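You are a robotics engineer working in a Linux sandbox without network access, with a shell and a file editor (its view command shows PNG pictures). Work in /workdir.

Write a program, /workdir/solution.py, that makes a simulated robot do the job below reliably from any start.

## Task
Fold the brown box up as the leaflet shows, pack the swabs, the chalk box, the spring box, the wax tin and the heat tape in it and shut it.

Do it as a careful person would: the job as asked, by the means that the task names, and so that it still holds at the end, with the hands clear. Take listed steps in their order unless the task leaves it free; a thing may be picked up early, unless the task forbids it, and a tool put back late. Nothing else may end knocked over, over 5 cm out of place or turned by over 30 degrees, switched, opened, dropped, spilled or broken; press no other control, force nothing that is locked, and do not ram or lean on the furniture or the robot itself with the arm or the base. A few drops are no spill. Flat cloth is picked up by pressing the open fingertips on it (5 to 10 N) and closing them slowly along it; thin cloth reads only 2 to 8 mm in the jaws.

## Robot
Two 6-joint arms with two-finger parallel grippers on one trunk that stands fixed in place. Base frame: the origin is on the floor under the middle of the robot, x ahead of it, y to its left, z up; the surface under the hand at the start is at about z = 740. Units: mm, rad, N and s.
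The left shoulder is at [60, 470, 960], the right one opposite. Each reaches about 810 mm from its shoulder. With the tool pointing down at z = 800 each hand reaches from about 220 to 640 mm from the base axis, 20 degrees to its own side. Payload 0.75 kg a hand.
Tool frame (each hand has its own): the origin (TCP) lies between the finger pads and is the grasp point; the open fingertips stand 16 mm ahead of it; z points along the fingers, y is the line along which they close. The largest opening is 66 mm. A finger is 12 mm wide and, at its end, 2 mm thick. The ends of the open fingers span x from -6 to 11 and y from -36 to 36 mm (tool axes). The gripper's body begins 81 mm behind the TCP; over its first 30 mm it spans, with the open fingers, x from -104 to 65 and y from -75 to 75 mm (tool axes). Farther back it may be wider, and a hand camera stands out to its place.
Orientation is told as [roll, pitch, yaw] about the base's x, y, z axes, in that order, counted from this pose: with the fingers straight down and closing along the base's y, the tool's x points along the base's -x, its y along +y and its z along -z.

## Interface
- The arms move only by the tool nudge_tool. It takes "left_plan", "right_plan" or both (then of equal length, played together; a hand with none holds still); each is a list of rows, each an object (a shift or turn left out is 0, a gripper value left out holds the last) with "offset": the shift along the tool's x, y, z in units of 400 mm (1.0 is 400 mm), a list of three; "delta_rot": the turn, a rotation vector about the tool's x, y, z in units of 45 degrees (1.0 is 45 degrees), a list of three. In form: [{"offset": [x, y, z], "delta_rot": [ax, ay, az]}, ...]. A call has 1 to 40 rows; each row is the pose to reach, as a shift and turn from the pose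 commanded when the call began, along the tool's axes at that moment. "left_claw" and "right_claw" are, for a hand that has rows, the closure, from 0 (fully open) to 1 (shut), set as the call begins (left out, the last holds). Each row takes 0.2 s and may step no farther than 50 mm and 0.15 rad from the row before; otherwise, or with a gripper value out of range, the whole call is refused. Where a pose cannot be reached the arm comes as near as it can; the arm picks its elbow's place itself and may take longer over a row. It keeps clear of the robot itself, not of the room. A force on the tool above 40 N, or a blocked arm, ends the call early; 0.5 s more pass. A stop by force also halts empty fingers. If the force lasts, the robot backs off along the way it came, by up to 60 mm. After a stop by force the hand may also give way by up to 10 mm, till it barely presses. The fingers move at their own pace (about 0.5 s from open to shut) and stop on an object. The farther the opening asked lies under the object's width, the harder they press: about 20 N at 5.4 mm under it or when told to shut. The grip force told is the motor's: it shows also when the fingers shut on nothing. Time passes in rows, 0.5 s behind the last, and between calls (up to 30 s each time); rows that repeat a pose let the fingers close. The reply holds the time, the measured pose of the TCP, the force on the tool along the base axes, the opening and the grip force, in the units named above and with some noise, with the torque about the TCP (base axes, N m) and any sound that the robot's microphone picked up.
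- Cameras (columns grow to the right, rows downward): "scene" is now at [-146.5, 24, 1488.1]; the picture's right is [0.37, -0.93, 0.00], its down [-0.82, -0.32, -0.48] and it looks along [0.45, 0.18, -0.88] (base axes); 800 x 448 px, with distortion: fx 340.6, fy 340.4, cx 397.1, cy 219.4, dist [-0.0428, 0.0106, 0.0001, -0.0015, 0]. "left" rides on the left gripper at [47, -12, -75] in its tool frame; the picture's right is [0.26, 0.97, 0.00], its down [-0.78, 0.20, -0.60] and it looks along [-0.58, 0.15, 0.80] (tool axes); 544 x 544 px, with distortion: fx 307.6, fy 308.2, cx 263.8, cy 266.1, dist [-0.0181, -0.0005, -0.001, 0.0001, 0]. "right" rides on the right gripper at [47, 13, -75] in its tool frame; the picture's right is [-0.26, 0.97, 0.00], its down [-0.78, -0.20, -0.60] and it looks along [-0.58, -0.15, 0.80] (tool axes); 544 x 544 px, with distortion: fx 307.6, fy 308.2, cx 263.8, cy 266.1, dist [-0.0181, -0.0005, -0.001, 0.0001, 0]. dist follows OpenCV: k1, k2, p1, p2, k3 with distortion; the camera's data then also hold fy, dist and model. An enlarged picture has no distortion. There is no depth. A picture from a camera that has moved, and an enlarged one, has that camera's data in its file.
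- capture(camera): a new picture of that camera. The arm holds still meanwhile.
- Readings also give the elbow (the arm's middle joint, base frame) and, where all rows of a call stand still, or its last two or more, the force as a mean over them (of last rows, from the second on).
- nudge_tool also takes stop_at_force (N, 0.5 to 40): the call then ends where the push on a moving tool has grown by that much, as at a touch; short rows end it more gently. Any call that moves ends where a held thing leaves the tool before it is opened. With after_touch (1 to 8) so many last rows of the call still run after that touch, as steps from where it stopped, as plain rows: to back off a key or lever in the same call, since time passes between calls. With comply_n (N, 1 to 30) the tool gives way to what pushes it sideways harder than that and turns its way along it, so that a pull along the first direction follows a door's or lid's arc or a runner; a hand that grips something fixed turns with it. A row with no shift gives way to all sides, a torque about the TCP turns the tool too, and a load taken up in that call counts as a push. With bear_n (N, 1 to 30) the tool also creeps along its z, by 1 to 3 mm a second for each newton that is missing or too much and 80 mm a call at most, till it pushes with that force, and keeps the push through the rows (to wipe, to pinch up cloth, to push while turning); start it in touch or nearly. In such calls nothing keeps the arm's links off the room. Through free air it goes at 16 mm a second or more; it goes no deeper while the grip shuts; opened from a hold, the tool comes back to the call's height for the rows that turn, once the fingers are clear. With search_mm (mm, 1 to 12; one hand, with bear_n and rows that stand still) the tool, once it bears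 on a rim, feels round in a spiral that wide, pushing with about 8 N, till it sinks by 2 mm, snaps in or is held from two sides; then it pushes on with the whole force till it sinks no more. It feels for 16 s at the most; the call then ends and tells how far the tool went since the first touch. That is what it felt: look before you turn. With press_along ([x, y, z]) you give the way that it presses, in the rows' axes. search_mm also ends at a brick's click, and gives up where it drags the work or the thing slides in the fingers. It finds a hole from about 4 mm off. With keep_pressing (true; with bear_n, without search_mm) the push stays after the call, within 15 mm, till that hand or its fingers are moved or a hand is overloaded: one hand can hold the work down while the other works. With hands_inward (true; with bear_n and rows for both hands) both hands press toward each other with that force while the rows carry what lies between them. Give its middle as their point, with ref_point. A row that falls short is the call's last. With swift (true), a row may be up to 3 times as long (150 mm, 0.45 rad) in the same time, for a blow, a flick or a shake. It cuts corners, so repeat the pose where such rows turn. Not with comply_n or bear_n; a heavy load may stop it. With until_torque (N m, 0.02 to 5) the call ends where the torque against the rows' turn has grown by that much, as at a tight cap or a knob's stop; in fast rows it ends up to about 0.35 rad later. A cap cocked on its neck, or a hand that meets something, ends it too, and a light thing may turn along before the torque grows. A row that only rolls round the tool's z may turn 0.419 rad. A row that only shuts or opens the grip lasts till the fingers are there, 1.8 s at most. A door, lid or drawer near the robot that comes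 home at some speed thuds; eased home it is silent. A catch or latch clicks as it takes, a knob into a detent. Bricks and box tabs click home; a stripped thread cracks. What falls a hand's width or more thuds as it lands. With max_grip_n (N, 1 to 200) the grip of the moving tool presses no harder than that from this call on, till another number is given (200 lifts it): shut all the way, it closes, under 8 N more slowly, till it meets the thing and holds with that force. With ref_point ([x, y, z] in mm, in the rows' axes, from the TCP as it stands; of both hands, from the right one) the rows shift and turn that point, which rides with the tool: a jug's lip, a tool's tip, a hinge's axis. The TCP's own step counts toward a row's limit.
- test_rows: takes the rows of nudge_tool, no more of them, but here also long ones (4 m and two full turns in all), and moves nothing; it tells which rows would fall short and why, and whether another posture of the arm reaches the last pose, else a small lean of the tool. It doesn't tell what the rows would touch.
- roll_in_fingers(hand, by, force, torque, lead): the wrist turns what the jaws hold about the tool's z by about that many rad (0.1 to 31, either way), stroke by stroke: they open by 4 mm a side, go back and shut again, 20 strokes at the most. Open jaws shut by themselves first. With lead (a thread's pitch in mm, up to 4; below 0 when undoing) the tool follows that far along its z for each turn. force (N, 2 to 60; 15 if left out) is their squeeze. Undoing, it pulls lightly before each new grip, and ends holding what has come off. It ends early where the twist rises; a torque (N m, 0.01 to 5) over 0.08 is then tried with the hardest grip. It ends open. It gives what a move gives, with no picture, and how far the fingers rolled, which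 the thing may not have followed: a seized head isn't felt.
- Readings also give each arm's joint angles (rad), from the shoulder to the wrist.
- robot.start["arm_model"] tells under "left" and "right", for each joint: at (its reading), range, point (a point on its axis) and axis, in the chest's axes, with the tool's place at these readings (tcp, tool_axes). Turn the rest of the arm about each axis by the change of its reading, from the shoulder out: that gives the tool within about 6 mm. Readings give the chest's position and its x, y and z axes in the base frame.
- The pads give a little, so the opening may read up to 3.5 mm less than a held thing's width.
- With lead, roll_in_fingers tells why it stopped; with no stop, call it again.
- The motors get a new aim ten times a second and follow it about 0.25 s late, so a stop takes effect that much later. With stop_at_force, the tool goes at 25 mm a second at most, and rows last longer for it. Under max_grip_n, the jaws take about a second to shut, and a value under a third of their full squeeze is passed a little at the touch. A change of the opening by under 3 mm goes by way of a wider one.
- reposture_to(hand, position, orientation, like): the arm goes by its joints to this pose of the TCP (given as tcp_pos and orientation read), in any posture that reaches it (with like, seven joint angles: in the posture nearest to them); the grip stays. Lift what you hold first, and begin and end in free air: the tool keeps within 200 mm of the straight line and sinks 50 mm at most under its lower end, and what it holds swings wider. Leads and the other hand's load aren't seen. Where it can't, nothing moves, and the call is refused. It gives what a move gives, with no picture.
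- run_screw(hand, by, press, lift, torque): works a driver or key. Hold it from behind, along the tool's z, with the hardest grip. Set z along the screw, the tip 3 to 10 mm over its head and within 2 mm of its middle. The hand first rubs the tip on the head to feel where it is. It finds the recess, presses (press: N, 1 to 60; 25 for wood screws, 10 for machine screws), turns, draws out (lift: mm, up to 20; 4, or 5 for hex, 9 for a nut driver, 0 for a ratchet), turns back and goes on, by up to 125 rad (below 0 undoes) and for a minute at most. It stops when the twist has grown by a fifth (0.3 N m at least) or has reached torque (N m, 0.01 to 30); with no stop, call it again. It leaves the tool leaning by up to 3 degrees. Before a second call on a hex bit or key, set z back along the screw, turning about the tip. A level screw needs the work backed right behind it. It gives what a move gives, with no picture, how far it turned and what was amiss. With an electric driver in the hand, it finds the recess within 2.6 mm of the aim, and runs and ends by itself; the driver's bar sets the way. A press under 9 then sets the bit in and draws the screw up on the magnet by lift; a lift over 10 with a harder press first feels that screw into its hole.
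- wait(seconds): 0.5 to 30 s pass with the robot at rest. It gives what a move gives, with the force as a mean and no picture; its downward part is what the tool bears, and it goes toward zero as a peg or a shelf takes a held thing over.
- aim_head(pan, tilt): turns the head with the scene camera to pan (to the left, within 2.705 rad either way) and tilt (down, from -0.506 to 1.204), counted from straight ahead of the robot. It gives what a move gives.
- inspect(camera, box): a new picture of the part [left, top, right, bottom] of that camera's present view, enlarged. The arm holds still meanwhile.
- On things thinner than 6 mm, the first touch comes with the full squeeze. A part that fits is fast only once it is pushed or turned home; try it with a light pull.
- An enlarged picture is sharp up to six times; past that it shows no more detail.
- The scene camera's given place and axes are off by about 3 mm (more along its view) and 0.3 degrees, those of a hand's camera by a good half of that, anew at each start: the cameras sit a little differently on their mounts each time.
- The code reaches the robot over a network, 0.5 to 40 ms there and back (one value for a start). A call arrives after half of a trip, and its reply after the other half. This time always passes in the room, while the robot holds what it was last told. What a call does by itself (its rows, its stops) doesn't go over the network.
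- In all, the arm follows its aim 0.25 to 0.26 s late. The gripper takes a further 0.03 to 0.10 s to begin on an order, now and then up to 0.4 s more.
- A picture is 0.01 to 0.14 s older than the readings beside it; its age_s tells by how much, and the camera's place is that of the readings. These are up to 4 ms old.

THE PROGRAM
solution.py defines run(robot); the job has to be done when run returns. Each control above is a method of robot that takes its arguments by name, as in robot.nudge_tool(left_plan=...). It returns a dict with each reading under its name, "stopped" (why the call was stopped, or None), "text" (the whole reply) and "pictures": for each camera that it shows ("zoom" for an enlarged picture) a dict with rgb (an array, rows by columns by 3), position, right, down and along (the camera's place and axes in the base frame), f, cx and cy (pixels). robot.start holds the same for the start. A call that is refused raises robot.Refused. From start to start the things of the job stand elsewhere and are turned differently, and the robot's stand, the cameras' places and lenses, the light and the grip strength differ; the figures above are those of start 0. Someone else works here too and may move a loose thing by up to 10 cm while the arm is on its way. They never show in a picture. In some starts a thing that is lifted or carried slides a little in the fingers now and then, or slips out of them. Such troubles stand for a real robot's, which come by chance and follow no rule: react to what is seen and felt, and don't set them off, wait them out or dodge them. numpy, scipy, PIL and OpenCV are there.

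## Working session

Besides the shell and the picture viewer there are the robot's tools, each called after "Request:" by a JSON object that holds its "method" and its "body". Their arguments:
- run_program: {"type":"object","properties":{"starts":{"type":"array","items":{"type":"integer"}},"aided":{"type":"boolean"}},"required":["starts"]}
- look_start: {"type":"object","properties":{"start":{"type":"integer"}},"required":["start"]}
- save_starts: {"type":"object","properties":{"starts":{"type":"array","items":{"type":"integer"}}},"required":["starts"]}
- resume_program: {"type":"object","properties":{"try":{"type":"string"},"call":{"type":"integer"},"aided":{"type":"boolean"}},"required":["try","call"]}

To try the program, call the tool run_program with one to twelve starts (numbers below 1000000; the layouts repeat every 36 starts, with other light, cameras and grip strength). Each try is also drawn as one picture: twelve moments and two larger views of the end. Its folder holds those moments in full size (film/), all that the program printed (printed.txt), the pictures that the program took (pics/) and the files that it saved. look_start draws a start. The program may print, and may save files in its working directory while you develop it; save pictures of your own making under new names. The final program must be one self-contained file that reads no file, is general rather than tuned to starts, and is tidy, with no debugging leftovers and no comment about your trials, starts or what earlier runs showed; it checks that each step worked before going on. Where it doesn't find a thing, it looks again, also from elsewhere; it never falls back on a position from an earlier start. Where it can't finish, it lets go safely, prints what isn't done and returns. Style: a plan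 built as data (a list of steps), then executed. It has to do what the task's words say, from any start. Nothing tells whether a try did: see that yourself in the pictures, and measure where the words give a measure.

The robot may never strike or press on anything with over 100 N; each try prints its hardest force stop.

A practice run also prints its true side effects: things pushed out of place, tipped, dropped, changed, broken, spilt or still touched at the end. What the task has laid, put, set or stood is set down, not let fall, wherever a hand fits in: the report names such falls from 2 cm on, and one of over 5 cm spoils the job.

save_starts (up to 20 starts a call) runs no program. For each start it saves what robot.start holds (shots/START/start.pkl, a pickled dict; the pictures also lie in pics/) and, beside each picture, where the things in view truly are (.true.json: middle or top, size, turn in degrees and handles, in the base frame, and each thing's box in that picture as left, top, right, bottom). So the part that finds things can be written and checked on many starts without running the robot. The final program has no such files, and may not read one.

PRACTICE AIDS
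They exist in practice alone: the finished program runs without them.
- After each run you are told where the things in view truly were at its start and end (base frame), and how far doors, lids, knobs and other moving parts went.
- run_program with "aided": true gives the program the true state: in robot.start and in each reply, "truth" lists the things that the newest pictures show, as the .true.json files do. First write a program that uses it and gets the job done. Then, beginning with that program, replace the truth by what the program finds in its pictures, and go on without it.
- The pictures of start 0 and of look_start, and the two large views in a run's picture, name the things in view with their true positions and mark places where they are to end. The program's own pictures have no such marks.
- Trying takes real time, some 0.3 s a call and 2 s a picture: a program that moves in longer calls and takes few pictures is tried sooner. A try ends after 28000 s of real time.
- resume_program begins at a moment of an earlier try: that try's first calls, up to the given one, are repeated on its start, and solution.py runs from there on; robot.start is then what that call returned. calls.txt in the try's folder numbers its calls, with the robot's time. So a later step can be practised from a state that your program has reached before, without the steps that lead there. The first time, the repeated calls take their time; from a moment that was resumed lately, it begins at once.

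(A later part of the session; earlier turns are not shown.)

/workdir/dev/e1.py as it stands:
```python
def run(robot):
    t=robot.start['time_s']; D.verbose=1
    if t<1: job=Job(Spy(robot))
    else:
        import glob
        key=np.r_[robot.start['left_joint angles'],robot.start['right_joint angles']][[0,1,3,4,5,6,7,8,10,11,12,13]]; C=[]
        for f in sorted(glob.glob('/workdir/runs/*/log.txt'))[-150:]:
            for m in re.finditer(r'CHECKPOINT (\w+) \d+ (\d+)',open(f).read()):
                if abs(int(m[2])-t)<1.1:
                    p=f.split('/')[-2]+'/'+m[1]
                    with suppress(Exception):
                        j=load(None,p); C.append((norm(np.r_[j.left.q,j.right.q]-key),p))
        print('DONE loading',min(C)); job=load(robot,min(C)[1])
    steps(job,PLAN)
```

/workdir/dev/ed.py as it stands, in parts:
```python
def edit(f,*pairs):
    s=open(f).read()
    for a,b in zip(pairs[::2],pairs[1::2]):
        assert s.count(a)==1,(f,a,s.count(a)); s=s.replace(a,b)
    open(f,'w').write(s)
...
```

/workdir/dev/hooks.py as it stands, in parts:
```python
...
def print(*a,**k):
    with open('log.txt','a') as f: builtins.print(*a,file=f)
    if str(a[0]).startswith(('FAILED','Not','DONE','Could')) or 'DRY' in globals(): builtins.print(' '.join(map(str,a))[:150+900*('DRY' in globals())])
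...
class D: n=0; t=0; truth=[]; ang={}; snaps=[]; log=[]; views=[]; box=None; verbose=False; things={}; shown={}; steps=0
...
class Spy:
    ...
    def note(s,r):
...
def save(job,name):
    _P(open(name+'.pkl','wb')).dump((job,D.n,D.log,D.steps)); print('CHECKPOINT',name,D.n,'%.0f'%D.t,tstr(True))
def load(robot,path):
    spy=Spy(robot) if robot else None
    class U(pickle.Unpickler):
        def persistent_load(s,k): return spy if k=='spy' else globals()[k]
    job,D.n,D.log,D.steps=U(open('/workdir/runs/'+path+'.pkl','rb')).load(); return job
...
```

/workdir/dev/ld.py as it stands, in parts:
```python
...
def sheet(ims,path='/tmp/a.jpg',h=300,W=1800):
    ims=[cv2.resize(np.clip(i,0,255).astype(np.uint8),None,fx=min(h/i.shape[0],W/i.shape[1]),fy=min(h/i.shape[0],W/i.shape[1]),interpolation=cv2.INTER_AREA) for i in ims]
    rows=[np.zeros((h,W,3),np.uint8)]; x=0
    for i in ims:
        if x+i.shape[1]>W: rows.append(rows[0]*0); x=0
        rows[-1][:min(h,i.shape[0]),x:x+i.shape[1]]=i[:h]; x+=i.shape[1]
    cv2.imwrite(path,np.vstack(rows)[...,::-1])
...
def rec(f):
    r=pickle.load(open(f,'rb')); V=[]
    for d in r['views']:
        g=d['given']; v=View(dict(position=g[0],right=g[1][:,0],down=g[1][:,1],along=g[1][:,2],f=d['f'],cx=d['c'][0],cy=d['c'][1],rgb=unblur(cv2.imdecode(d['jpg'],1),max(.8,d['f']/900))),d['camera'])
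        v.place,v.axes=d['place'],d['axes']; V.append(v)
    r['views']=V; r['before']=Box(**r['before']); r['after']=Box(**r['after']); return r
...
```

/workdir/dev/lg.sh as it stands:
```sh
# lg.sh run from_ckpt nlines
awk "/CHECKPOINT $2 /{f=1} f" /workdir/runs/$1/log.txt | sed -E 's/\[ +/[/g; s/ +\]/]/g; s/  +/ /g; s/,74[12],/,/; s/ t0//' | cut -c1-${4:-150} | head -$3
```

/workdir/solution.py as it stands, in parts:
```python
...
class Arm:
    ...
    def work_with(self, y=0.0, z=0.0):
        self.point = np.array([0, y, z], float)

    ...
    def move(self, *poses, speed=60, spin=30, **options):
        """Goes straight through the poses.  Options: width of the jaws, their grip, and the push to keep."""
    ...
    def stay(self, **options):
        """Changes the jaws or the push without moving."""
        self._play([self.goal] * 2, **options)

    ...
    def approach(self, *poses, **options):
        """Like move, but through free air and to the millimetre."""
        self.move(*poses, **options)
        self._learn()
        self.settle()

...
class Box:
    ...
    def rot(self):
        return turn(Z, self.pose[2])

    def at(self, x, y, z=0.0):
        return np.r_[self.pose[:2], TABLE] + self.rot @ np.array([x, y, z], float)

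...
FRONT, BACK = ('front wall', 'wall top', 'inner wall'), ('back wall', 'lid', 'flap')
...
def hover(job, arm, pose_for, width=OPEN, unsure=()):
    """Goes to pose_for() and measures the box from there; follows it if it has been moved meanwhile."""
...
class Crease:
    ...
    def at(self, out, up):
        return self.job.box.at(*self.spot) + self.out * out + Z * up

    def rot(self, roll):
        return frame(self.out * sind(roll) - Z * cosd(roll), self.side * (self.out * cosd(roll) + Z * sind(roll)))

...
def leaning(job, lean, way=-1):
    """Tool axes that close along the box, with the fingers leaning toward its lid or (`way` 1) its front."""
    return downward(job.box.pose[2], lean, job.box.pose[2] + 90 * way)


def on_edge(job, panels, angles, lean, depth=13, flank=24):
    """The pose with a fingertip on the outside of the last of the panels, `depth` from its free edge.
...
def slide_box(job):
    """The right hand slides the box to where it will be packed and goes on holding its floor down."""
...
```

```bash
cd /workdir; sh dev/lg.sh 079_start0 c12 100 170; cat runs/079_start0/printed.txt | head; ls runs/079_start0/film; ls runs/079_start0/pics | tail -22 | tr '\n' ' '
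```

```text
CHECKPOINT c12 283 505 B417,-213,0 nS=90 fS=88 FW=47 nF=91 fF=90 nB=90 fB=91
284 506 slide_box+11 r e [-0. -0.2 0.4] z4.7 w 35.5 F [-3 1 6] B417,-213,0 
285 510 slide_box+12 r e [6.8 -5.7 0.9] z5.2 w 35.9 F [-6 -11 18] B392,-47,0 FW=43
286 512 slide_box+14 r e [-0.1 -0.2 -0.1] z5.1 w 35.9 F [1 4 15] B392,-47,0 
287 512 track [391.9 -42.3 0.1] [343 18] | B392,-47,0 
288 513 slide_box+11 r e [-0.1 -0.1 0.2] z5.5 w 36.3 F [1 0 8] B392,-47,0 
289 514 slide_box+12 r e [0.6 -2.3 0.3] z5.6 w 35.1 F [8 2 1] B381,-45,0 
290 515 slide_box+14 r e [-0. 0. -0.2] z5.3 w 35.1 F [5 4 16] B380,-45,0 
291 515 track [380.2 -40.1 0.2] [339 17] | B380,-45,0 
292 518 hover+3 l e [-0. -0.5 -0.2] z99.8 w 50.0 F [10 -5 -5] B380,-45,0 
294 518 track [380.2 -41.6 0.2] fw=42/43 wt=2/1 iw=1/1 [351 10] [36 2] | B380,-45,0 
295 520 roll_front+13 l e [-1.6 1.4 -1.5] z41.0 w 50.0 F [-4 4 4] B380,-45,0 
296 521 roll_front+13 l e [-0.2 -1.4 -0.] z42.5 w 50.0 F [-7 4 2] B380,-45,0 
297 525 roll_front+14 l e [-0.5 -0.3 1.] z84.6 w 49.6 F [-6 9 3] B380,-45,0 FW=90 WT=10 IW=8
298 528 roll_front+15 l e [-0.1 -1.3 2.1] z44.9 w 49.6 F [-7 11 6] B380,-46,0 WT=89 IW=12 fF=93
299 530 roll_front+17 l e [-3.5 -3.3 -3.] z11.3 w 51.1 F [1 -3 7] B380,-46,0 WT=98 IW=58
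300 532 roll_front+21 l e [-5.2 -1.4 0.] z13.0 w 22.2 F [-13 17 3] B379,-42,0 FW=89 WT=95 IW=65 fF=90
301 533 roll_front+21 l e [-4.3 -1.7 2.] z15.0 w 20.7 F [6 -8 -2] B379,-43,0 
302 535 roll_front+21 l e [-3.1 -1.9 2.3] z15.3 w 21.1 F [-12 15 5] B380,-43,0 
303 537 roll_front+21 l e [-2.7 -1.4 4.5] z17.5 w 19.6 F [5 -6 0] B380,-44,-1 WT=93 IW=68
304 539 roll_front+21 l e [-2.5 -2. 3.1] z16.1 w 20.4 F [-11 14 6] B380,-44,-1 
305 540 roll_front+21 l e [-2. -0.8 5.5] z18.5 w 17.4 F [6 -5 1] B380,-44,-1 WT=86 IW=78 nF=90
306 542 roll_front+21 l e [-1.6 -1.4 3.3] z16.3 w 18.1 F [-12 16 8] B381,-44,-1 
Could not roll it over: the inner wall does not lie against the ears.
307 543 draw_back+5 l e [0. 0.5 -0.8] z18.5 w 17.8 F [6 -6 -8] B381,-44,-1 t1 WT=83 IW=82
308 544 draw_back+7 l e [0. -4.6 6.2] z25.5 w 39.6 F [5 -6 -4] B381,-44,-1 FW=86 WT=77 IW=60
309 546 draw_back+8 l e [-1.1 -2. 0.9] z90.3 w 39.6 F [3 -2 -6] B380,-44,-1 FW=52 WT=54 IW=44
310 548 draw_back+5 r e [-0.5 -0.7 -2.3] z5.9 w 35.9 F [8 6 -9] B380,-45,-1 
311 550 draw_back+8 r e [0.5 -0.3 0.6] z68.1 w 35.9 F [8 7 -7] B380,-45,-1 
312 551 park+3 l e [-0.8 -2.4 1.7] z128.6 w 39.6 F [2 -1 -7] B380,-45,-1 
313 554 park+5 l e [0.3 0.1 0.9] z302.6 w 39.6 F [11 0 3] B380,-45,-1 
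314 556 park+3 r e [1.2 -0.4 0.4] z129.3 w 35.9 F [2 2 -7] B380,-45,-1 
315 560 park+5 r e [0.8 -0.7 -0.8] z300.6 w 35.9 F [1 1 -6] B380,-45,-1 
316 560 track [380.4 -40.3 -0.2] fw=53/nan wt=42/nan iw=3/nan [572 84] | B380,-45,-1 
317 564 hover+3 r e [-1.1 -0. 0.4] z80.4 w 35.9 F [2 1 4] B380,-45,-1 
319 564 track [376.6 -40.2 -0.2] [517 82] [41 23] | B380,-45,-1 
320 568 pin+12 r e [-1.8 -1.8 -0.3] z9.5 w 35.9 F [-4 -5 4] B380,-45,-1 
321 568 pin+12 r e [-0.6 0.6 -0.2] z9.7 w 35.9 F [-3 -3 4] B380,-45,-1 
322 570 pin+12 r e [-1. -0.7 0.2] z5.1 w 35.9 F [2 0 20] B380,-44,-1 
323 573 hover+3 l e [-1.4 2. -1.6] z98.4 w 49.6 F [0 1 5] B381,-44,-1 
325 573 track [380.4 -39.9 -0.2] fw=53/52 wt=46/54 iw=-0/44 [530 85] [0 0] | B381,-44,-1 
326 575 roll_front+13 l e [-2.1 1.2 -1.3] z71.6 w 49.6 F [-6 6 3] B381,-44,-1 
327 576 roll_front+13 l e [1.2 -0.8 -0.7] z72.2 w 49.6 F [-7 6 1] B381,-44,-1 
328 577 roll_front+13 l e [0.9 -1.9 0.2] z73.1 w 49.6 F [10 -6 -6] B381,-44,-1 
329 580 roll_front+14 l e [-1.3 -4.4 3.4] z73.0 w 49.6 F [-9 9 5] B381,-44,-1 FW=59 WT=67
330 583 roll_front+15 l e [-0.4 -3.9 14.2] z57.0 w 51.4 F [-16 20 26] B381,-45,-1 FW=56 WT=80 IW=37 nF=92 fF=97
!! 331 stopped in row 4 (left hand): the force on the tool passed its limit at 40 N (the readings []
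331 584 roll_front+17 l e [0. 0. 0.] z56.2 w 54.4 F [7 -7 5] B381,-45,-1 WT=78 IW=40 nF=90 fF=95
Could not roll it over: a move ended early: stopped in row 4 (left hand): the force on the tool passed its limit at 40 N (the readings are from after the stop); the comma
332 585 draw_back+5 l e [9.7 -3.3 7.6] z63.0 w 50.7 F [2 -1 -6] B382,-45,-1 FW=53 WT=55 IW=44 fF=92
333 588 draw_back+8 l e [10.6 -1.5 8.] z132.8 w 50.3 F [4 -4 -5] B382,-45,-1 
334 589 draw_back+5 r e [0.6 -2.1 0.1] z9.0 w 35.9 F [9 6 -8] B381,-45,-1 WT=54
335 591 draw_back+8 r e [0.3 -1. 0.3] z68.3 w 35.9 F [8 7 -7] B381,-45,-1 
337 595 park+5 l e [1.6 -0.9 -0.7] z301.0 w 50.3 F [10 -1 2] B381,-45,-1 
338 597 park+3 r e [3. -3.5 -0.4] z129.0 w 35.9 F [-1 1 -6] B381,-45,-1 
340 601 park+5 r e [0.4 -0.4 0.4] z301.8 w 35.9 F [2 0 -5] B381,-45,-1 
341 601 track [381.4 -40.8 -0.6] fw=52/nan wt=85/nan iw=6/nan [483 12] | B381,-45,-1 
342 606 hover+3 r e [-1.6 -0.2 -1.6] z78.4 w 35.9 F [-1 -2 5] B381,-45,-1 
344 606 track [377.4 -40.9 -0.6] [428 12] [67 16] | B381,-45,-1 
345 609 pin+12 r e [-1.4 -1.1 -0.8] z9.1 w 35.9 F [-3 -3 5] B381,-45,-1 
346 610 pin+12 r e [0.3 -0.8 -1.] z8.8 w 35.9 F [-3 -4 4] B381,-45,-1 
347 611 pin+12 r e [0.7 -1.2 0.3] z5.2 w 35.9 F [1 -2 20] B382,-45,-1 
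348 614 hover+3 l e [-1.2 0.8 -1.5] z98.5 w 50.3 F [1 0 4] B382,-45,-1 
350 614 track [381.6 -40.3 -0.6] fw=51/52 wt=79/54 iw=15/44 [334 10] [0 2] | B382,-45,-1 
351 617 roll_front+13 l e [-0.2 1.2 -1.] z62.0 w 50.3 F [-6 7 2] B382,-45,-1 
352 618 roll_front+13 l e [2.7 -0.8 -0.] z63.0 w 50.3 F [-8 7 3] B382,-45,-1 
353 619 roll_front+13 l e [0.9 -1.9 1.5] z64.5 w 50.3 F [8 -7 -7] B382,-45,-1 
354 622 roll_front+14 l e [-0.2 -4.6 4.1] z46.4 w 50.7 F [-8 9 4] B382,-45,-1 FW=74 WT=65 IW=50 fF=96
355 624 roll_front+15 l e [-2.6 0.7 -4.7] z38.1 w 50.0 F [-10 11 2] B382,-45,-1 FW=68 WT=54 IW=44 fF=91
356 626 roll_front+17 l e [-0. 10.4 -11.7] z2.5 w 50.0 F [-8 10 4] B382,-45,-1 FW=52
357 628 roll_front+21 l e [-0.1 5.8 0.2] z13.2 w 3.0 F [-12 16 6] B382,-45,-1 FW=84 WT=-1 IW=23
Could not roll it over: the inner wall does not lie against the ears.
358 629 draw_back+5 l e [-0.1 -0. -1.4] z14.8 w 3.0 F [0 0 -11] B382,-45,-1 
359 630 draw_back+7 l e [1.7 -2.2 3.2] z19.4 w 40.3 F [10 -12 -6] B382,-45,-1 FW=65 WT=20 IW=34
360 632 draw_back+8 l e [0.9 -1. 1.4] z87.6 w 40.0 F [1 -2 -6] B382,-45,-1 FW=52 WT=21 IW=36
361 633 draw_back+5 r e [-0.4 -0.6 -2.5] z5.7 w 35.9 F [-1 1 -3] B381,-45,-1 
362 636 draw_back+8 r e [-0.3 0.6 0.9] z68.3 w 35.9 F [9 7 -8] B381,-46,-1 
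363 637 park+3 l e [0.9 -1.3 1.6] z128.7 w 40.0 F [1 -2 -6] B381,-46,-1 
364 640 park+5 l e [0.6 0.2 0.8] z302.5 w 40.0 F [9 0 3] B381,-46,-1 
365 642 park+3 r e [0.5 0.6 1.2] z130.0 w 35.9 F [0 1 -8] B381,-46,-1 
366 646 park+5 r e [0.7 -0.3 -0.4] z301.1 w 35.9 F [2 0 -7] B381,-46,-1 
367 646 track [381.5 -41.2 -0.7] fw=47/nan wt=57/nan iw=123/nan [440 10] | B381,-46,-1 
368 650 hover+3 r e [1. 0.1 -0.8] z79.2 w 35.9 F [2 1 4] B381,-46,-1 
370 650 track [377.7 -41. -0.7] [385 9] [37 84] | B381,-46,-1 
371 653 pin+12 r e [-0.4 -0.2 0.4] z10.2 w 35.9 F [-3 -3 5] B381,-46,-1 
372 655 pin+12 r e [-1.2 -0.9 0.3] z5.2 w 36.3 F [4 -1 21] B381,-45,-1 
373 658 hover+3 l e [-0.9 0.1 -0.1] z99.9 w 50.0 F [2 0 4] B381,-45,-1 
375 658 track [381.5 -41. -0.6] fw=50/51 wt=60/21 iw=125/36 [346 8] [0 4] | B381,-45,-1 
376 661 roll_front+13 l e [16. -0.3 26.2] z41.9 w 48.1 F [-11 16 33] B382,-46,-1 FW=80
377 663 roll_front+14 l e [17.1 2.9 19.5] z41.8 w 48.5 F [-8 15 24] B382,-46,-1 FW=86
378 665 roll_front+15 l e [18.7 9.7 9.5] z28.7 w 48.1 F [-5 15 18] B382,-46,-1 FW=91 nF=106 fF=106
379 666 roll_front+17 l e [20.3 16.5 7.4] z18.9 w 46.6 F [-7 14 23] B382,-46,-1 WT=25 nF=110 fF=110
380 668 roll_front+21 l e [18.1 19. 5.8] z18.8 w 0.0 F [-11 22 14] B382,-46,-1 nF=94 fF=94
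Could not roll it over: the inner wall does not lie against the ears.
FAILED 12 roll it over B382,-46,-1 nS=90 FW=91 WT=26 IW=36 nF=94 fF=94 nB=90 fB=91
CHECKPOINT fail 380 668 B382,-46,-1 nS=90 FW=91 WT=26 IW=36 nF=94 fF=94 nB=90 fB=91
381 669 draw_back+5 l e [1. 0.6 2.1] z23.9 w 0.0 F [5 -5 -6] B382,-46,-1 FW=88 nF=91 fF=92
382 671 draw_back+8 l e [0.4 1.2 0.3] z92.1 w 0.0 F [2 0 -7] B382,-46,-1 FW=54
383 673 draw_back+5 r e [-0.6 -0.1 -2.6] z5.5 w 36.3 F [2 1 -4] B382,-46,-1 
384 675 draw_back+8 r e [-0.9 1.5 1.1] z68.5 w 35.9 F [8 7 -7] B382,-46,-1 
Could not roll it over: the inner wall does not lie against the ears.
Could not roll it over: a move ended early: stopped in row 4 (left hand): the force on the tool passed its limit at 40 N (the readings are from after 
Could not roll it over: the inner wall does not lie against the ears.
Could not roll it over: the inner wall does not lie against the ears.
FAILED 12 roll it over B382,-46,741,-1 t0 nS=90 FW=91 WT=26 IW=36 nF=94 fF=94 nB=90 fB=91
00_0s.png
01_21s.png
02_64s.png
03_86s.png
04_110s.png
05_161s.png
06_205s.png
07_285s.png
08_361s.png
09_450s.png
10_619s.png
11_685s.png
370_left.json 370_left.png 387_zoom.json 387_zoom.png 389_zoom.json 389_zoom.png 390_right.json 390_right.png 395_zoom.json 395_zoom.png 396_left.json 396_left.png 414_zoom.json 414_zoom.png 416_zoom.json 416_zoom.png 417_right.json 417_right.png 422_zoom.json 422_zoom.png 423_left.json 423_left.png 
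```

View /workdir/runs/079_start0/film.png

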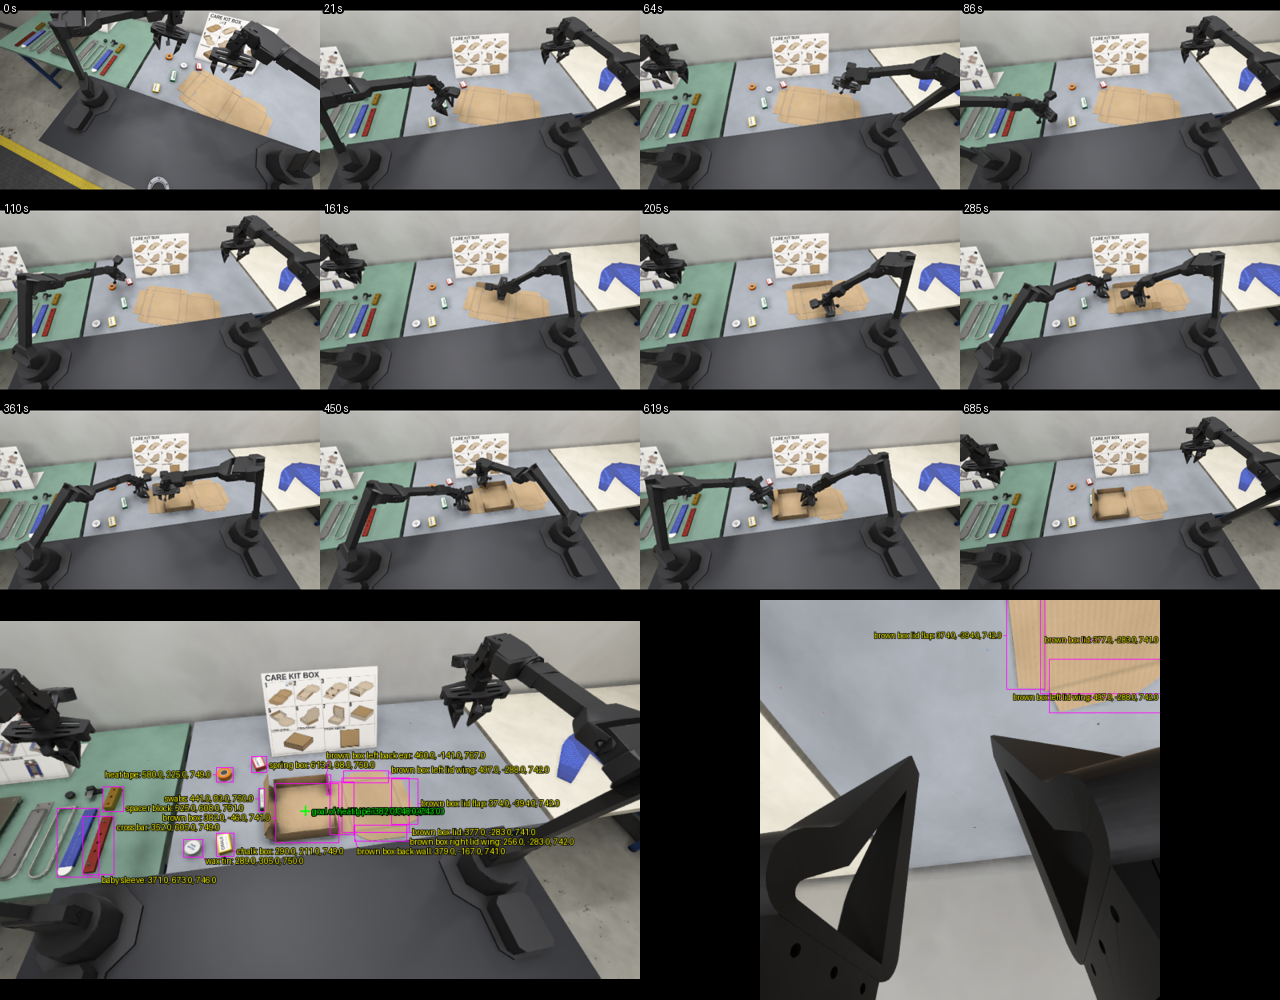

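```bash
cd /workdir; for r in 079_start1 079_start2 079_start4 079_start5 079_start7 078_start23 074_start3 074_start6; do echo == $r; sh dev/lg.sh $r c12 40 170 | grep "roll_front+\(15\|17\|21\)"; done; grep -h "gripper_force\|grip" runs/079_start0/calls.txt | head -3
```

```text
== 079_start1
286 506 roll_front+15 l e [2.6 -0.5 2.2] z45.0 w 49.8 F [-7 10 6] B377,-36,1 WT=89 IW=12
287 508 roll_front+17 l e [-1.8 -2.7 -0.6] z13.7 w 50.4 F [-6 5 8] B377,-36,1 WT=98 IW=58
288 510 roll_front+21 l e [-2.8 -1.5 2.5] z15.5 w 20.4 F [-13 18 6] B376,-33,0 FW=89 WT=92 IW=69
289 511 roll_front+21 l e [1.7 1.5 3.6] z16.6 w 10.4 F [6 -5 0] B379,-35,0 WT=70 IW=108
290 513 roll_front+21 l e [1.9 2.4 3.] z16.0 w 8.1 F [-11 16 7] B379,-35,0 WT=73
== 079_start2
303 535 roll_front+15 l e [1.3 -1.9 1.2] z44.1 w 49.5 F [-8 12 7] B377,-43,1 WT=91 IW=11 nF=93 fF=93
304 537 roll_front+17 l e [-4. -4.4 -2.2] z12.1 w 50.6 F [-5 4 9] B377,-43,1 WT=98 IW=58 fF=92
305 538 roll_front+21 l e [-4.5 -1.7 0.3] z13.3 w 22.0 F [-13 19 7] B376,-39,1 FW=89 WT=95 IW=65 nF=90 fF=90
306 540 roll_front+21 l e [-2.5 1.4 1.6] z14.6 w 13.2 F [6 -8 -2] B377,-40,0 WT=72 IW=101
307 542 roll_front+21 l e [-1.9 1. 1.] z14.0 w 12.5 F [-12 20 8] B378,-40,0 FW=90 WT=70 IW=104
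308 543 roll_front+21 l e [-0.5 0.5 -0.] z13.0 w 12.3 F [9 -13 -4] B378,-41,0 IW=109
309 545 roll_front+21 l e [-0.7 2.6 -0.5] z12.5 w 8.4 F [-12 18 6] B378,-41,0 
== 079_start4
263 463 roll_front+15 l e [2.4 -2.2 3.] z45.8 w 49.9 F [-6 10 5] B374,-43,1 WT=89 IW=11 fF=92
264 465 roll_front+17 l e [-4.5 -3.1 -2.] z12.2 w 50.8 F [-6 4 7] B374,-43,1 WT=98 IW=58
265 467 roll_front+21 l e [-4.8 -1.6 1.6] z14.6 w 21.2 F [-13 18 3] B373,-40,1 FW=89 WT=93 IW=68 fF=90
266 469 roll_front+21 l e [-2.5 1.1 2.8] z15.8 w 13.0 F [4 -5 -2] B375,-41,0 WT=73 IW=100
267 470 roll_front+21 l e [-1.6 1. 2.] z15.0 w 11.9 F [-14 18 7] B375,-42,0 FW=90 WT=69 IW=105
268 472 roll_front+21 l e [-0.3 0.6 1.7] z14.7 w 11.9 F [10 -11 -4] B376,-43,0 IW=109
269 473 roll_front+21 l e [-0.2 2.4 0.8] z13.8 w 8.4 F [-12 16 4] B376,-43,0 WT=73 IW=107
== 079_start5
286 509 roll_front+15 l e [-0.4 -0.6 0.8] z43.6 w 49.8 F [-8 11 8] B386,-35,2 WT=92 IW=13 nF=93 fF=93
287 512 roll_front+17 l e [-3.1 -4.2 -1.2] z13.0 w 51.2 F [-5 2 8] B386,-36,2 nS=90 WT=98 IW=58 fF=92
288 513 roll_front+21 l e [-4.9 -1.1 1.2] z14.2 w 21.6 F [-14 17 7] B384,-30,2 FW=89 WT=93 IW=67 nF=90 fF=90
289 515 roll_front+21 l e [-2.7 2. 2.1] z15.1 w 13.4 F [5 -6 -1] B386,-32,1 WT=73 IW=99
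290 516 roll_front+21 l e [-2.3 1.3 1.4] z14.4 w 13.4 F [-12 15 7] B386,-32,1 WT=71 IW=102
291 518 roll_front+21 l e [-1.3 2.1 1.2] z14.2 w 11.5 F [9 -9 -2] B387,-32,1 IW=109
292 520 roll_front+21 l e [-1. 2.9 0.2] z13.2 w 8.4 F [-13 16 7] B387,-33,1 FW=90
== 079_start7
310 582 roll_front+15 l e [-0.7 -1.1 1.8] z44.7 w 49.8 F [-6 10 7] B387,-44,2 WT=90 IW=12 nF=92 fF=93
311 584 roll_front+17 l e [-2.9 -4. -0.6] z13.7 w 50.8 F [-5 2 8] B387,-44,2 nS=90 WT=98 IW=58 fF=91
312 586 roll_front+21 l e [-5.2 -1.8 2.2] z15.2 w 20.5 F [-14 18 8] B385,-40,2 FW=89 WT=92 IW=69 nF=90 fF=90
313 588 roll_front+21 l e [-2.4 0.9 3.3] z16.3 w 12.2 F [3 -4 -2] B387,-41,2 WT=71 IW=103
314 589 roll_front+21 l e [-2. 0.5 2.5] z15.5 w 11.6 F [-14 16 7] B387,-42,2 FW=90 WT=69 IW=105
315 591 roll_front+21 l e [-1.3 0.6 2.] z15.0 w 11.6 F [8 -9 0] B388,-42,2 WT=67 IW=110
316 592 roll_front+21 l e [-1.4 2.2 0.9] z13.9 w 8.2 F [-13 18 7] B388,-42,2 nS=88 WT=73 IW=107
== 078_start23
== 074_start3
== 074_start6
```

```bash
cd /workdir; for r in $(ls -d runs/0[4-7]*); do n=$(grep -c "roll_front+2[0-9] l" $r/log.txt 2>/dev/null); if [ "${n:-0}" -gt 0 ]; then echo -n "$(basename $r): "; grep "roll_front+\(19\|2[0-9]\) l" $r/log.txt | sed -E 's/.* w ([0-9.]+) .*/\1/' | head -9 | tr '\n' ' '; echo; fi; done
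```

```text
074_start22: 8.3 
074_start23: 8.2 
074_start3: 8.4 
074_start6: 8.3 
075_start23: 21.4 11.3 9.8 8.2 
079_start0: 22.2 20.7 21.1 19.6 20.4 17.4 18.1 3.0 0.0 
079_start1: 20.4 10.4 8.1 8.1 
079_start2: 22.0 13.2 12.5 12.3 8.4 8.4 
079_start4: 21.2 13.0 11.9 11.9 8.4 8.4 
079_start5: 21.6 13.4 13.4 11.5 8.4 8.4 
079_start7: 20.5 12.2 11.6 11.6 8.2 8.2 
```

```bash
cd /workdir; awk '/^def roll_front/,/^def seat_tabs/' runs/074_start3/solution.py; for r in 074_start3 074_start6 074_start22; do grep "roll_front" runs/$r/log.txt | sed -E 's/\[ +/[/g; s/ +\]/]/g; s/  +/ /g' | cut -c1-150; done; for r in $(ls -d runs/0[2-7]*); do n=$(grep -c "roll_front+[0-9]* l" $r/log.txt 2>/dev/null); if [ "${n:-0}" -gt 0 ]; then echo -n "$(basename $r): "; grep "roll_front+[0-9]* l" $r/log.txt | sed -E 's/.* w ([0-9.]+) .*/\1/' | awk '$1<40' | head -9 | tr '\n' ' '; echo -n "| "; fi; done
```

```text
def roll_front(job):
    """One left finger rolls the inner wall over the ears; then the jaws press it against them."""
    slide_box(job, job.packing_pose)
    arm, ahead, width = job.left, job.box.rot[:, 1], 50
    arm.work_with(-width / 2 - 1)
    hover(job, arm, lambda: (job.box.at(0, 190, 100), on_front(job, 0, 0, 0, 25)[1]), width, FRONT)
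    start, top, inner = (job.box.angles[name] for name in FRONT)
    arm.approach(on_front(job, start - 10, top, inner, 25))
    arm.move(*[on_front(job, front, top + 6, inner + 6, 25, 17) for front in np.linspace(start, 90, 5)],
             speed=45, push=-2 * ahead)
    arm.move(*[on_front(job, 90, bend, inner + 13, 32 - bend / 4, 15) for bend in np.linspace(top + 12, 90, 7)],
             speed=30, push=-4 * Z - 2 * ahead)
    arm.move(*[on_front(job, 90, 90, bend, 12 - bend / 6, 16 - bend / 8) for bend in (25, 35, 45, 55, 65, 70)],
             speed=30, push=-8 * Z + 2 * ahead)
    arm.work_with()
    for lean in (0, 9, 0, 12, 0, 14, 0):
        arm.move((job.box.at(0, 92, 13), on_front(job, 0, 0, 0, lean)[1]), width=0, push=0 * Z)
        if arm.width < 11 and not lean:
            break
    check(5 < arm.width < 11, 'the inner wall does not lie against the ears')
    arm.stay(push=-4 * Z)
    job.box.angles.update(zip(FRONT, (90, 70, 110)))


def seat_tabs(job):
324 566 roll_front+7 l e [0. 1.1 -0.6] z52.5 w 49.8 F [-6 5 4] B382,-40,741,0 t0 
325 570 roll_front+8 l e [0.4 0.3 0.1] z75.2 w 49.3 F [-8 9 1] B382,-40,741,0 t0 FW=90 WT=7 IW=41
326 572 roll_front+10 l e [-0.4 -2.7 0.7] z38.1 w 49.8 F [-5 9 5] B382,-40,741,0 t0 WT=15 IW=105
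327 574 roll_front+12 l e [-3.4 -2.9 -4.1] z10.2 w 51.5 F [-3 2 6] B382,-40,741,0 t0 WT=21 IW=135
328 576 roll_front+16 l e [-5.8 3.3 -5.1] z7.9 w 19.3 F [-13 16 3] B380,-31,741,0 t0 WT=31 IW=132
329 578 roll_front+16 l e [-4. 3.8 -4.] z9.0 w 16.0 F [7 -10 -6] B381,-32,741,0 t0 WT=38 IW=130
330 579 roll_front+16 l e [-1.7 6.8 -5.2] z7.8 w 8.7 F [-12 18 2] B382,-33,741,0 t0 WT=55 IW=123
331 580 roll_front+20 l e [-1.5 6.9 -5.2] z7.8 w 8.4 F [-8 12 7] B383,-33,741,0 t0 WT=58 IW=121
313 542 roll_front+7 l e [-0.1 0.7 -0.3] z49.3 w 49.9 F [-6 5 4] B387,-43,741,0 t0 
314 546 roll_front+8 l e [-0.9 0.5 -1.3] z80.4 w 49.3 F [-10 13 3] B387,-43,741,0 t0 FW=90 WT=19 IW=8 fF=90
315 548 roll_front+10 l e [-0.2 -0.1 -0.7] z48.3 w 49.7 F [-8 13 7] B387,-43,741,0 t0 WT=82 IW=15 nF=92 fF=93
316 551 roll_front+12 l e [-3.9 -3.2 -2.7] z11.6 w 50.8 F [-3 0 8] B387,-43,741,0 t0 WT=98 IW=58 nF=91 fF=91
317 552 roll_front+16 l e [-6.1 -0.9 0.2] z13.2 w 21.4 F [-13 16 7] B385,-40,741,0 t0 FW=89 WT=93 IW=67 fF=90
318 554 roll_front+16 l e [-2.2 2.7 1.6] z14.6 w 10.6 F [5 -6 -1] B387,-41,741,-1 t0 WT=70 IW=107
319 556 roll_front+16 l e [-2. 3.3 0.6] z13.6 w 8.3 F [-14 18 8] B388,-42,741,-1 t0 FW=90 WT=72
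320 556 roll_front+20 l e [-2. 3. 0.6] z13.6 w 8.3 F [-4 6 13] B388,-42,741,-1 t0 
358 591 roll_front+7 l e [-1.3 0.5 -0.6] z56.5 w 49.7 F [-6 5 4] B402,-16,741,2 t0 
359 594 roll_front+8 l e [-0.6 -0.8 1.] z78.7 w 49.2 F [-9 9 3] B402,-16,741,2 t0 FW=90 WT=16 IW=28
360 597 roll_front+10 l e [-0.7 -3.2 1.8] z40.1 w 49.7 F [-6 8 6] B402,-16,741,2 t0 WT=68 IW=46
361 599 roll_front+12 l e [-2. -1.8 -2.2] z12.1 w 50.4 F [-5 3 8] B402,-16,741,2 t0 nS=90 FW=89 WT=97 IW=61
362 601 roll_front+16 l e [-4.3 -0.6 0.6] z13.6 w 21.4 F [-14 16 5] B400,-12,741,2 t0 WT=91 IW=70
363 602 roll_front+16 l e [-0.3 3.3 1.4] z14.4 w 9.9 F [8 -7 0] B403,-14,741,1 t0 WT=70 IW=110
364 604 roll_front+16 l e [-0.1 3.6 0.9] z13.9 w 8.3 F [-13 16 7] B403,-14,741,1 t0 FW=90 WT=80 IW=100
365 605 roll_front+20 l e [-0.1 3.8 0.9] z13.9 w 8.3 F [-3 6 12] B403,-14,741,1 t0 
073_start0: 21.8 | 073_start22: 18.4 | 073_start23: 20.3 | 073_start26: 20.8 3.4 3.8 | 074_start22: 21.4 9.9 8.3 8.3 | 074_start23: 20.3 9.8 8.2 8.2 | 074_start3: 19.3 16.0 8.7 8.4 | 074_start6: 21.4 10.6 8.3 8.3 | 075_start23: 21.4 11.3 9.8 8.2 | 079_start0: 22.2 20.7 21.1 19.6 20.4 17.4 18.1 3.0 0.0 | 079_start1: 20.4 10.4 8.1 8.1 | 079_start2: 22.0 13.2 12.5 12.3 8.4 8.4 | 079_start4: 21.2 13.0 11.9 11.9 8.4 8.4 | 079_start5: 21.6 13.4 13.4 11.5 8.4 8.4 | 079_start7: 20.5 12.2 11.6 11.6 8.2 8.2 | 
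```

```bash
cd /workdir/dev; python -c "
from ld import *
ims=[]
for n in (282,287,294,316):
    r=rec('/workdir/runs/079_start0/tr%03d.pkl'%n)
    ims+= [v.rgb for v in r['views']]
sheet(ims,h=280,W=1500)
"; tail -3 ../runs/079_start0/calls.txt | cut -c1-200
```

```text
386 679.8 s nudge_tool
387 681.3 s nudge_tool
388 685.1 s nudge_tool
```

View /tmp/a.jpg

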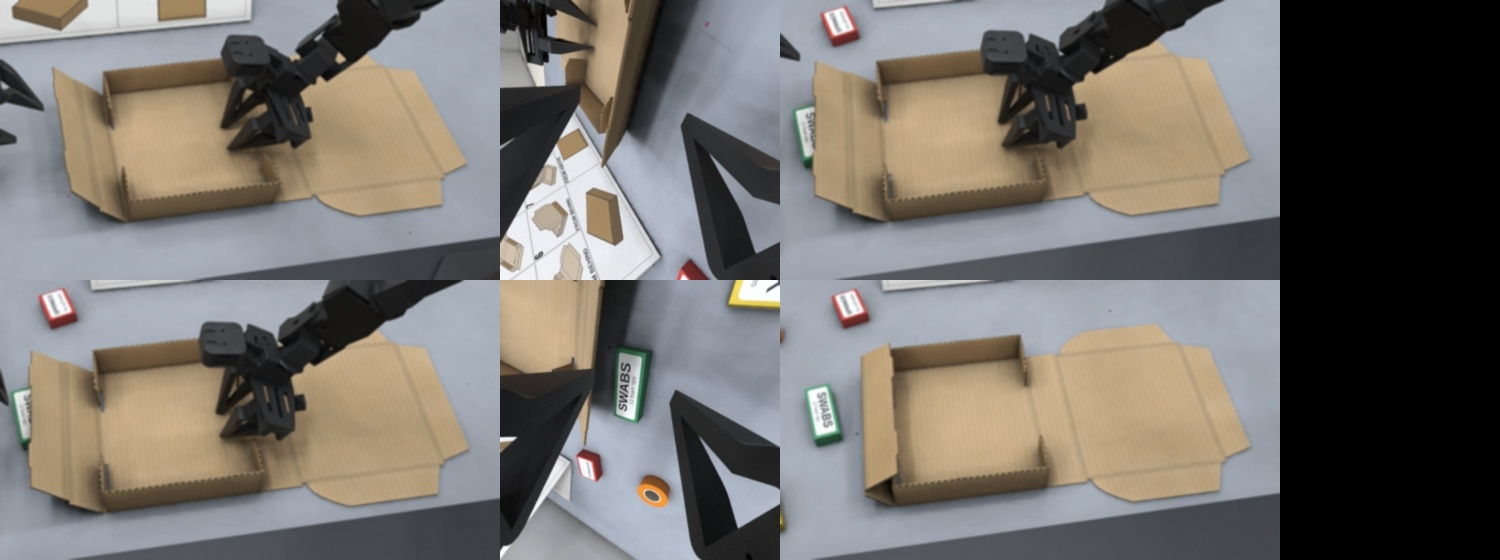

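```bash
cd /workdir; cat mk.sh; cp dev/e1.py dev/e1_full.py; cat > dev/e2.py <<'E'
def run(robot):
    D.verbose=1
    job=load(robot,'079_start0/c12'); job.robot.note(robot.start)
    slide_box(job)
    arm, ahead, width = job.left, job.box.rot[:, 1], 50
    arm.work_with(-width / 2 - 1)
    hover(job, arm, lambda: (job.box.at(0, 190, 100), leaning(job, 25)), width, FRONT)
    start, curl = job.box.angles['front wall'], job.box.angles['wall top'] + job.box.angles['inner wall']
    def pose(front, bend, lean, depth):
        bend = max(bend, curl)
        top = min(0.83 * bend, 90)
        return on_edge(job, FRONT, (front, top, bend - top), lean, depth)
    arm.approach(pose(start - 10, curl, 25, 13))
    arm.move(*[pose(front, curl + 14, 25, 17) for front in np.linspace(start, 90, 5)], speed=45, push=-2 * ahead)
    arm.move(*[pose(90, bend, 34 - 0.23 * bend, 15) for bend in np.linspace(38, 106, 7)],
             speed=30, push=-4 * Z - 2 * ahead)
    arm.move(*[pose(90, 90 + bend, 12 - bend / 6, 16 - bend / 8) for bend in (25, 35, 45, 55, 65, 70)],
             speed=30, push=-8 * Z + 2 * ahead)
    save(job,'rolled')
    arm.work_with()
    arm.move((job.box.at(0, 90, 8), leaning(job, 0)), width=0, push=0 * Z)
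    print('grip',D.last['left_gripper_force'])
    arm.stay(push=8*ahead)
    arm.stay(push=16*ahead)
    arm.stay(push=8*ahead)
    for lean in (14, 0, 14, 0, 14, 0):
        arm.move((job.box.at(0, 92, 9), leaning(job, lean)), width=0, push=8*ahead)
E
cat src/s*.py dev/hooks.py dev/e2.py > solution.py
```

```text
cd /workdir; cat src/s*.py dev/hooks.py dev/e1.py > solution.py
```

Request:
{"method": "resume_program", "body": {"try": "079_start0", "call": 283, "aided": true}}

```text
start 0: the program ran to its end; ended at 544 s after 26 calls; force stops 0; side effects: kit box is still touched; kit box front is still touched; kit box inner is still touched; picture: runs/080_start0/film.png
truly, at the start (base frame, mm): brown box middle [372.0, -133.0, 741.0], turned 162.0 degrees; swabs middle [421.0, 138.0, 750.0], turned -171.0 degrees; brown box inside top [372.0, -135.0, 743.0], turned 162.0 degrees; chalk box middle [290.0, 211.0, 749.0], turned 11.0 degrees; spring box middle [567.0, -3.0, 750.0], turned 16.0 degrees; wax tin middle [535.0, 100.0, 750.0], turned 59.0 degrees; heat tape middle [580.0, 225.0, 749.0], turned -55.0 degrees; brown box right side middle [248.0, -92.0, 741.0], turned to 0.0 degrees (shut 90.0, open 0.0); brown box right front ear middle [287.0, 24.0, 741.0], turned to -0.0 degrees (shut 90.0, open 0.0); brown box right back ear middle [211.0, -206.0, 741.0], turned to 0.0 degrees (shut 90.0, open 0.0); brown box front wall middle [410.0, -18.0, 741.0], turned to -0.0 degrees (shut 90.0, open 0.0); brown box back wall middle [334.0, -248.0, 741.0], turned to 0.0 degrees (shut 90.0, open 0.0); brown box wall top middle [419.0, 7.0, 741.0], turned to -0.0 degrees (shut 90.0, open 0.0); brown box inner wall middle [428.0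, 33.0, 741.0], turned to 0.0 degrees (shut 90.0, open 0.0); brown box left side middle [496.0, -174.0, 741.0], turned to 0.0 degrees (shut 90.0, open 0.0); brown box right lid wing middle [182.0, -322.0, 741.0], turned to 0.0 degrees (shut 90.0, open 0.0)
truly, at the end (base frame, mm): brown box middle [380.0, -42.0, 741.0], turned 179.0 degrees; swabs middle [421.0, 138.0, 750.0], turned -171.0 degrees; brown box inside top [380.0, -44.0, 743.0], turned 179.0 degrees; chalk box middle [290.0, 211.0, 749.0], turned 11.0 degrees; spring box middle [613.0, 98.0, 750.0], turned 16.0 degrees; wax tin middle [289.0, 305.0, 750.0], turned 53.0 degrees; heat tape middle [580.0, 225.0, 749.0], turned -55.0 degrees; brown box front wall middle [382.0, 55.0, 766.0], turned to 90.0 degrees (shut 90.0, open 0.0); brown box inner wall middle [382.0, 48.0, 767.0], turned to 98.6 degrees (shut 90.0, open 0.0); brown box wall top middle [382.0, 51.0, 790.0], turned to 81.9 degrees (shut 90.0, open 0.0); brown box back wall middle [377.0, -163.0, 741.0], turned to 0.1 degrees (shut 90.0, open 0.0); brown box left front ear middle [459.0, 50.0, 765.0], turned to 89.6 degrees (shut 90.0, open 0.0); brown box right back ear middle [298.0, -134.0, 765.0], turned to 89.7 degrees (shut 90.0, open 0.0); brown box right front ear middle [305.0, 53.0, 765.0], turned to 89.6 degrees (shut 90.0, open 0.0); brown box left back ear middle [457.0, -136.0, 765.0], turned to 91.0 degrees (shut 90.0, open 0.0); brown box right side middle [273.0, -40.0, 766.0], turned to 90.4 degrees (shut 90.0, open 0.0)
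truly, parts that move: brown box right side turns from 90 (shut) to 0 (open) degrees: 0 at the start, 0 to 154.2 on the way, 90.4 at the end; brown box right front ear turns from 90 (shut) to 0 (open) degrees: -0 at the start, -51.1 to 155.8 on the way, 89.6 at the end; brown box right back ear turns from 90 (shut) to 0 (open) degrees: 0 at the start, -51.6 to 154.5 on the way, 89.7 at the end; brown box front wall turns from 90 (shut) to 0 (open) degrees: -0 at the start, -2.8 to 90.6 on the way, 90 at the end; brown box back wall turns from 90 (shut) to 0 (open) degrees: 0 at the start, -0.8 to 1 on the way, 0.1 at the end; brown box wall top turns from 90 (shut) to 0 (open) degrees: -0 at the start, -0.2 to 98 on the way, 81.9 at the end; brown box inner wall turns from 90 (shut) to 0 (open) degrees: 0 at the start, 0 to 108.5 on the way, 98.6 at the end; brown box left side turns from 90 (shut) to 0 (open) degrees: 0 at the start, 0 to 150 on the way, 87.3 at the end
```

```bash
cd /workdir; sh dev/lg.sh 080_start0 rolled 30
```

```text
CHECKPOINT rolled 299 530 B380,-45,-1 nS=90 FW=90 WT=98 IW=58 nF=92 fF=92 nB=90 fB=91
300 532 run+20 l e [-4.2 0.1 3.6] z11.6 w 22.9 F [-14 18 11] B380,-43,-1 FW=89 WT=96 IW=64 nF=90 fF=90
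grip 20.0
301 532 run+22 l e [-3.9 0.2 3.7] z11.7 w 22.6 F [-14 8 12] B380,-43,-1 
302 533 run+23 l e [-3.6 0.7 3.9] z11.9 w 22.2 F [-3 -13 7] B380,-43,-1 WT=93 IW=68
303 534 run+24 l e [-3.9 1.1 3.9] z11.9 w 20.4 F [1 -10 7] B380,-43,-1 WT=88 IW=75
304 536 run+26 l e [-2.7 2.2 3.] z12.0 w 13.3 F [4 -13 0] B380,-43,-1 WT=70 IW=105
305 537 run+26 l e [-2.4 4.1 1.3] z10.3 w 9.6 F [-11 8 9] B380,-43,-1 IW=108
306 539 run+26 l e [-1.8 1.6 0.7] z9.7 w 14.1 F [8 -16 -3] B380,-43,-1 
!! 307 None ['heard: click, click']
307 540 run+26 l e [-2. 5.2 -1.1] z7.9 w 8.5 F [-13 10 9] B380,-43,-1 WT=81 IW=100
308 542 run+26 l e [-1.5 2.3 -1.6] z7.4 w 14.1 F [9 -19 -6] B380,-43,-1 
309 544 run+26 l e [-1.8 5.6 -2.9] z6.1 w 8.5 F [-13 8 5] B380,-42,-1 
```

```bash
cd /workdir/dev; python - <<'E'
from ed import *
edit('/workdir/src/s5_fold.py','''    for lean in (0, 9, 0, 12, 0, 14, 0):
        arm.move((job.box.at(0, 92, 13), leaning(job, lean)), width=0, push=0 * Z)
''','''    for lean in (0, 14) * 7:      # rocking frees the tabs where they catch on the floor
        arm.move((job.box.at(0, 92, 9), leaning(job, lean)), width=0, push=ahead * (12 if arm.width > 16 else 0))
''','''    arm.approach(pose(start - 10, curl, 25, 13))
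''','''    place, rot = pose(start, curl, 25, 17)
    arm.approach((place + 12 * ahead, rot))
''')
E
cd ..; cat dev/ed.py; sh dev/lg.sh 079_start2 c21 60 150 | grep -v "park+\|draw_back"; ls runs/079_start2/pics | grep png | tail -32 | tr '\n' ' '
```

```text
def edit(f,*pairs):
    s=open(f).read()
    for a,b in zip(pairs[::2],pairs[1::2]):
        assert s.count(a)==1,(f,a,s.count(a)); s=s.replace(a,b)
    open(f,'w').write(s)
def between(f,a,b,new):
    s=open(f).read(); i=s.index(a); j=len(s) if b is None else s.index(b,i+1)
    open(f,'w').write(s[:i]+new+s[j:])
CHECKPOINT c21 412 734 B376,-39,0 nS=89 fS=89 FW=89 WT=87 IW=92 nF=90 fF=90 nB=90 fB=90
413 736 take+8 l e [0.7 0.3 0.2] z81.6 w 66.0 F [8 -8 -5] B376,-39,0 
414 find chalk box left [397. 201. -38.4] 4.89 ([399.0, 198.0, 749.0], 141.0, 0)
415 739 take+13 l e [-1.4 1.1 -0.7] z11.1 w 56.1 F [-5 5 5] B376,-39,0 
416 740 take+13 l e [-0.1 -1.1 -0.7] z11.1 w 56.1 F [-6 4 4] B376,-39,0 
417 741 take+14 l e [1. -0.8 -0.6] z11.2 w 38.9 F [-5 5 4] B376,-39,0 
418 743 take+18 l e [-0.6 -1.5 -0.9] z76.0 w 38.9 F [0 -1 -9] B376,-39,0 
419 746 hover+3 l e [-0.2 -1.1 -0.8] z81.1 w 38.9 F [-10 16 1] B376,-39,0 
421 746 track [376.2 -35.8 0.] [320 14] [42 17] | B376,-39,0 
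422 748 set_down+4 l e [0.2 -0.6 -0.4] z38.5 w 38.9 F [2 -3 4] B376,-39,0 
423 750 set_down+5 l e [-0.8 0.6 1.2] z14.6 w 38.9 F [-10 15 9] B377,-40,0 
424 751 set_down+7 l e [-0.8 0.3 -1.6] z11.8 w 49.1 F [-2 4 5] B377,-40,0 
425 754 set_down+9 l e [-1. 0.2 -1.3] z83.5 w 48.8 F [9 -17 -6] B377,-40,0 
426 find chalk box left False 196.26 ([431.0, -6.0, 752.0], 180.0, 0)
427 find chalk box scene False 110.49 ([431.0, -6.0, 752.0], 180.0, 0)
430 find chalk box scene False 170.37 ([431.0, -6.0, 752.0], 180.0, 0)
431 find chalk box scene False 171.21 ([431.0, -6.0, 752.0], 180.0, 0)
432 762 survey+8 l e [1.7 -0.3 0.8] z210.8 w 66.0 F [0 0 5] B377,-40,0 
433 find chalk box left False -1.00 ([431.0, -6.0, 752.0], 180.0, 0)
434 764 survey+8 l e [-0.9 0.2 -0.1] z209.9 w 66.0 F [-8 10 -3] B377,-40,0 
435 find chalk box left False 41.57 ([431.0, -6.0, 752.0], 180.0, 0)
436 766 survey+8 l e [-0. 0.1 1.6] z211.6 w 66.0 F [-10 16 -5] B377,-40,0 
437 find chalk box left False 176.87 ([431.0, -6.0, 752.0], 180.0, 0)
Could not pack the chalk box: the chalk box is nowhere to be seen.
444 778 track [377.7 -37. -0.2] [351 22] | B377,-40,0 
445 782 draw_nearer+8 l e [-0.2 0.9 -0.9] z73.6 w 66.0 F [1 -3 4] B377,-40,0 
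446 find chalk box left False 191.54 ([431.0, -6.0, 752.0], 180.0, 0)
447 find chalk box scene False 169.82 ([431.0, -6.0, 752.0], 180.0, 0)
450 find chalk box scene False 171.85 ([431.0, -6.0, 752.0], 180.0, 0)
451 find chalk box scene False 170.58 ([431.0, -6.0, 752.0], 180.0, 0)
452 790 survey+8 l e [0.3 0.9 0.2] z210.2 w 66.0 F [1 0 4] B377,-40,0 
453 find chalk box left False -1.00 ([431.0, -6.0, 752.0], 180.0, 0)
454 792 survey+8 l e [0.7 1.3 -1.6] z208.4 w 66.0 F [-9 8 -3] B377,-40,0 
455 find chalk box left False 43.13 ([431.0, -6.0, 752.0], 180.0, 0)
456 794 survey+8 l e [-0.2 -0.1 0.9] z210.9 w 66.0 F [-7 10 -2] B377,-40,0 
457 find chalk box left False 181.14 ([431.0, -6.0, 752.0], 180.0, 0)
Could not pack the chalk box: the chalk box is nowhere to be seen.
464 807 track [377.7 -37.3 -0.1] [353 24] | B377,-40,0 
465 811 draw_nearer+8 l e [0.1 -0.5 1.4] z76.0 w 66.0 F [1 -1 5] B377,-40,0 
466 find chalk box left False 197.23 ([431.0, -6.0, 752.0], 180.0, 0)
467 find chalk box scene False 169.92 ([431.0, -6.0, 752.0], 180.0, 0)
470 find chalk box scene False 172.05 ([431.0, -6.0, 752.0], 180.0, 0)
472_left.png 477_left.png 478_zoom.png 482_zoom.png 483_zoom.png 485_left.png 487_left.png 489_left.png 496_zoom.png 498_left.png 499_zoom.png 502_zoom.png 503_zoom.png 505_left.png 507_left.png 509_left.png 517_zoom.png 519_left.png 520_zoom.png 523_zoom.png 524_zoom.png 526_left.png 528_left.png 530_left.png 537_zoom.png 540_left.png 541_zoom.png 544_zoom.png 545_zoom.png 547_left.png 549_left.png 551_left.png 
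```

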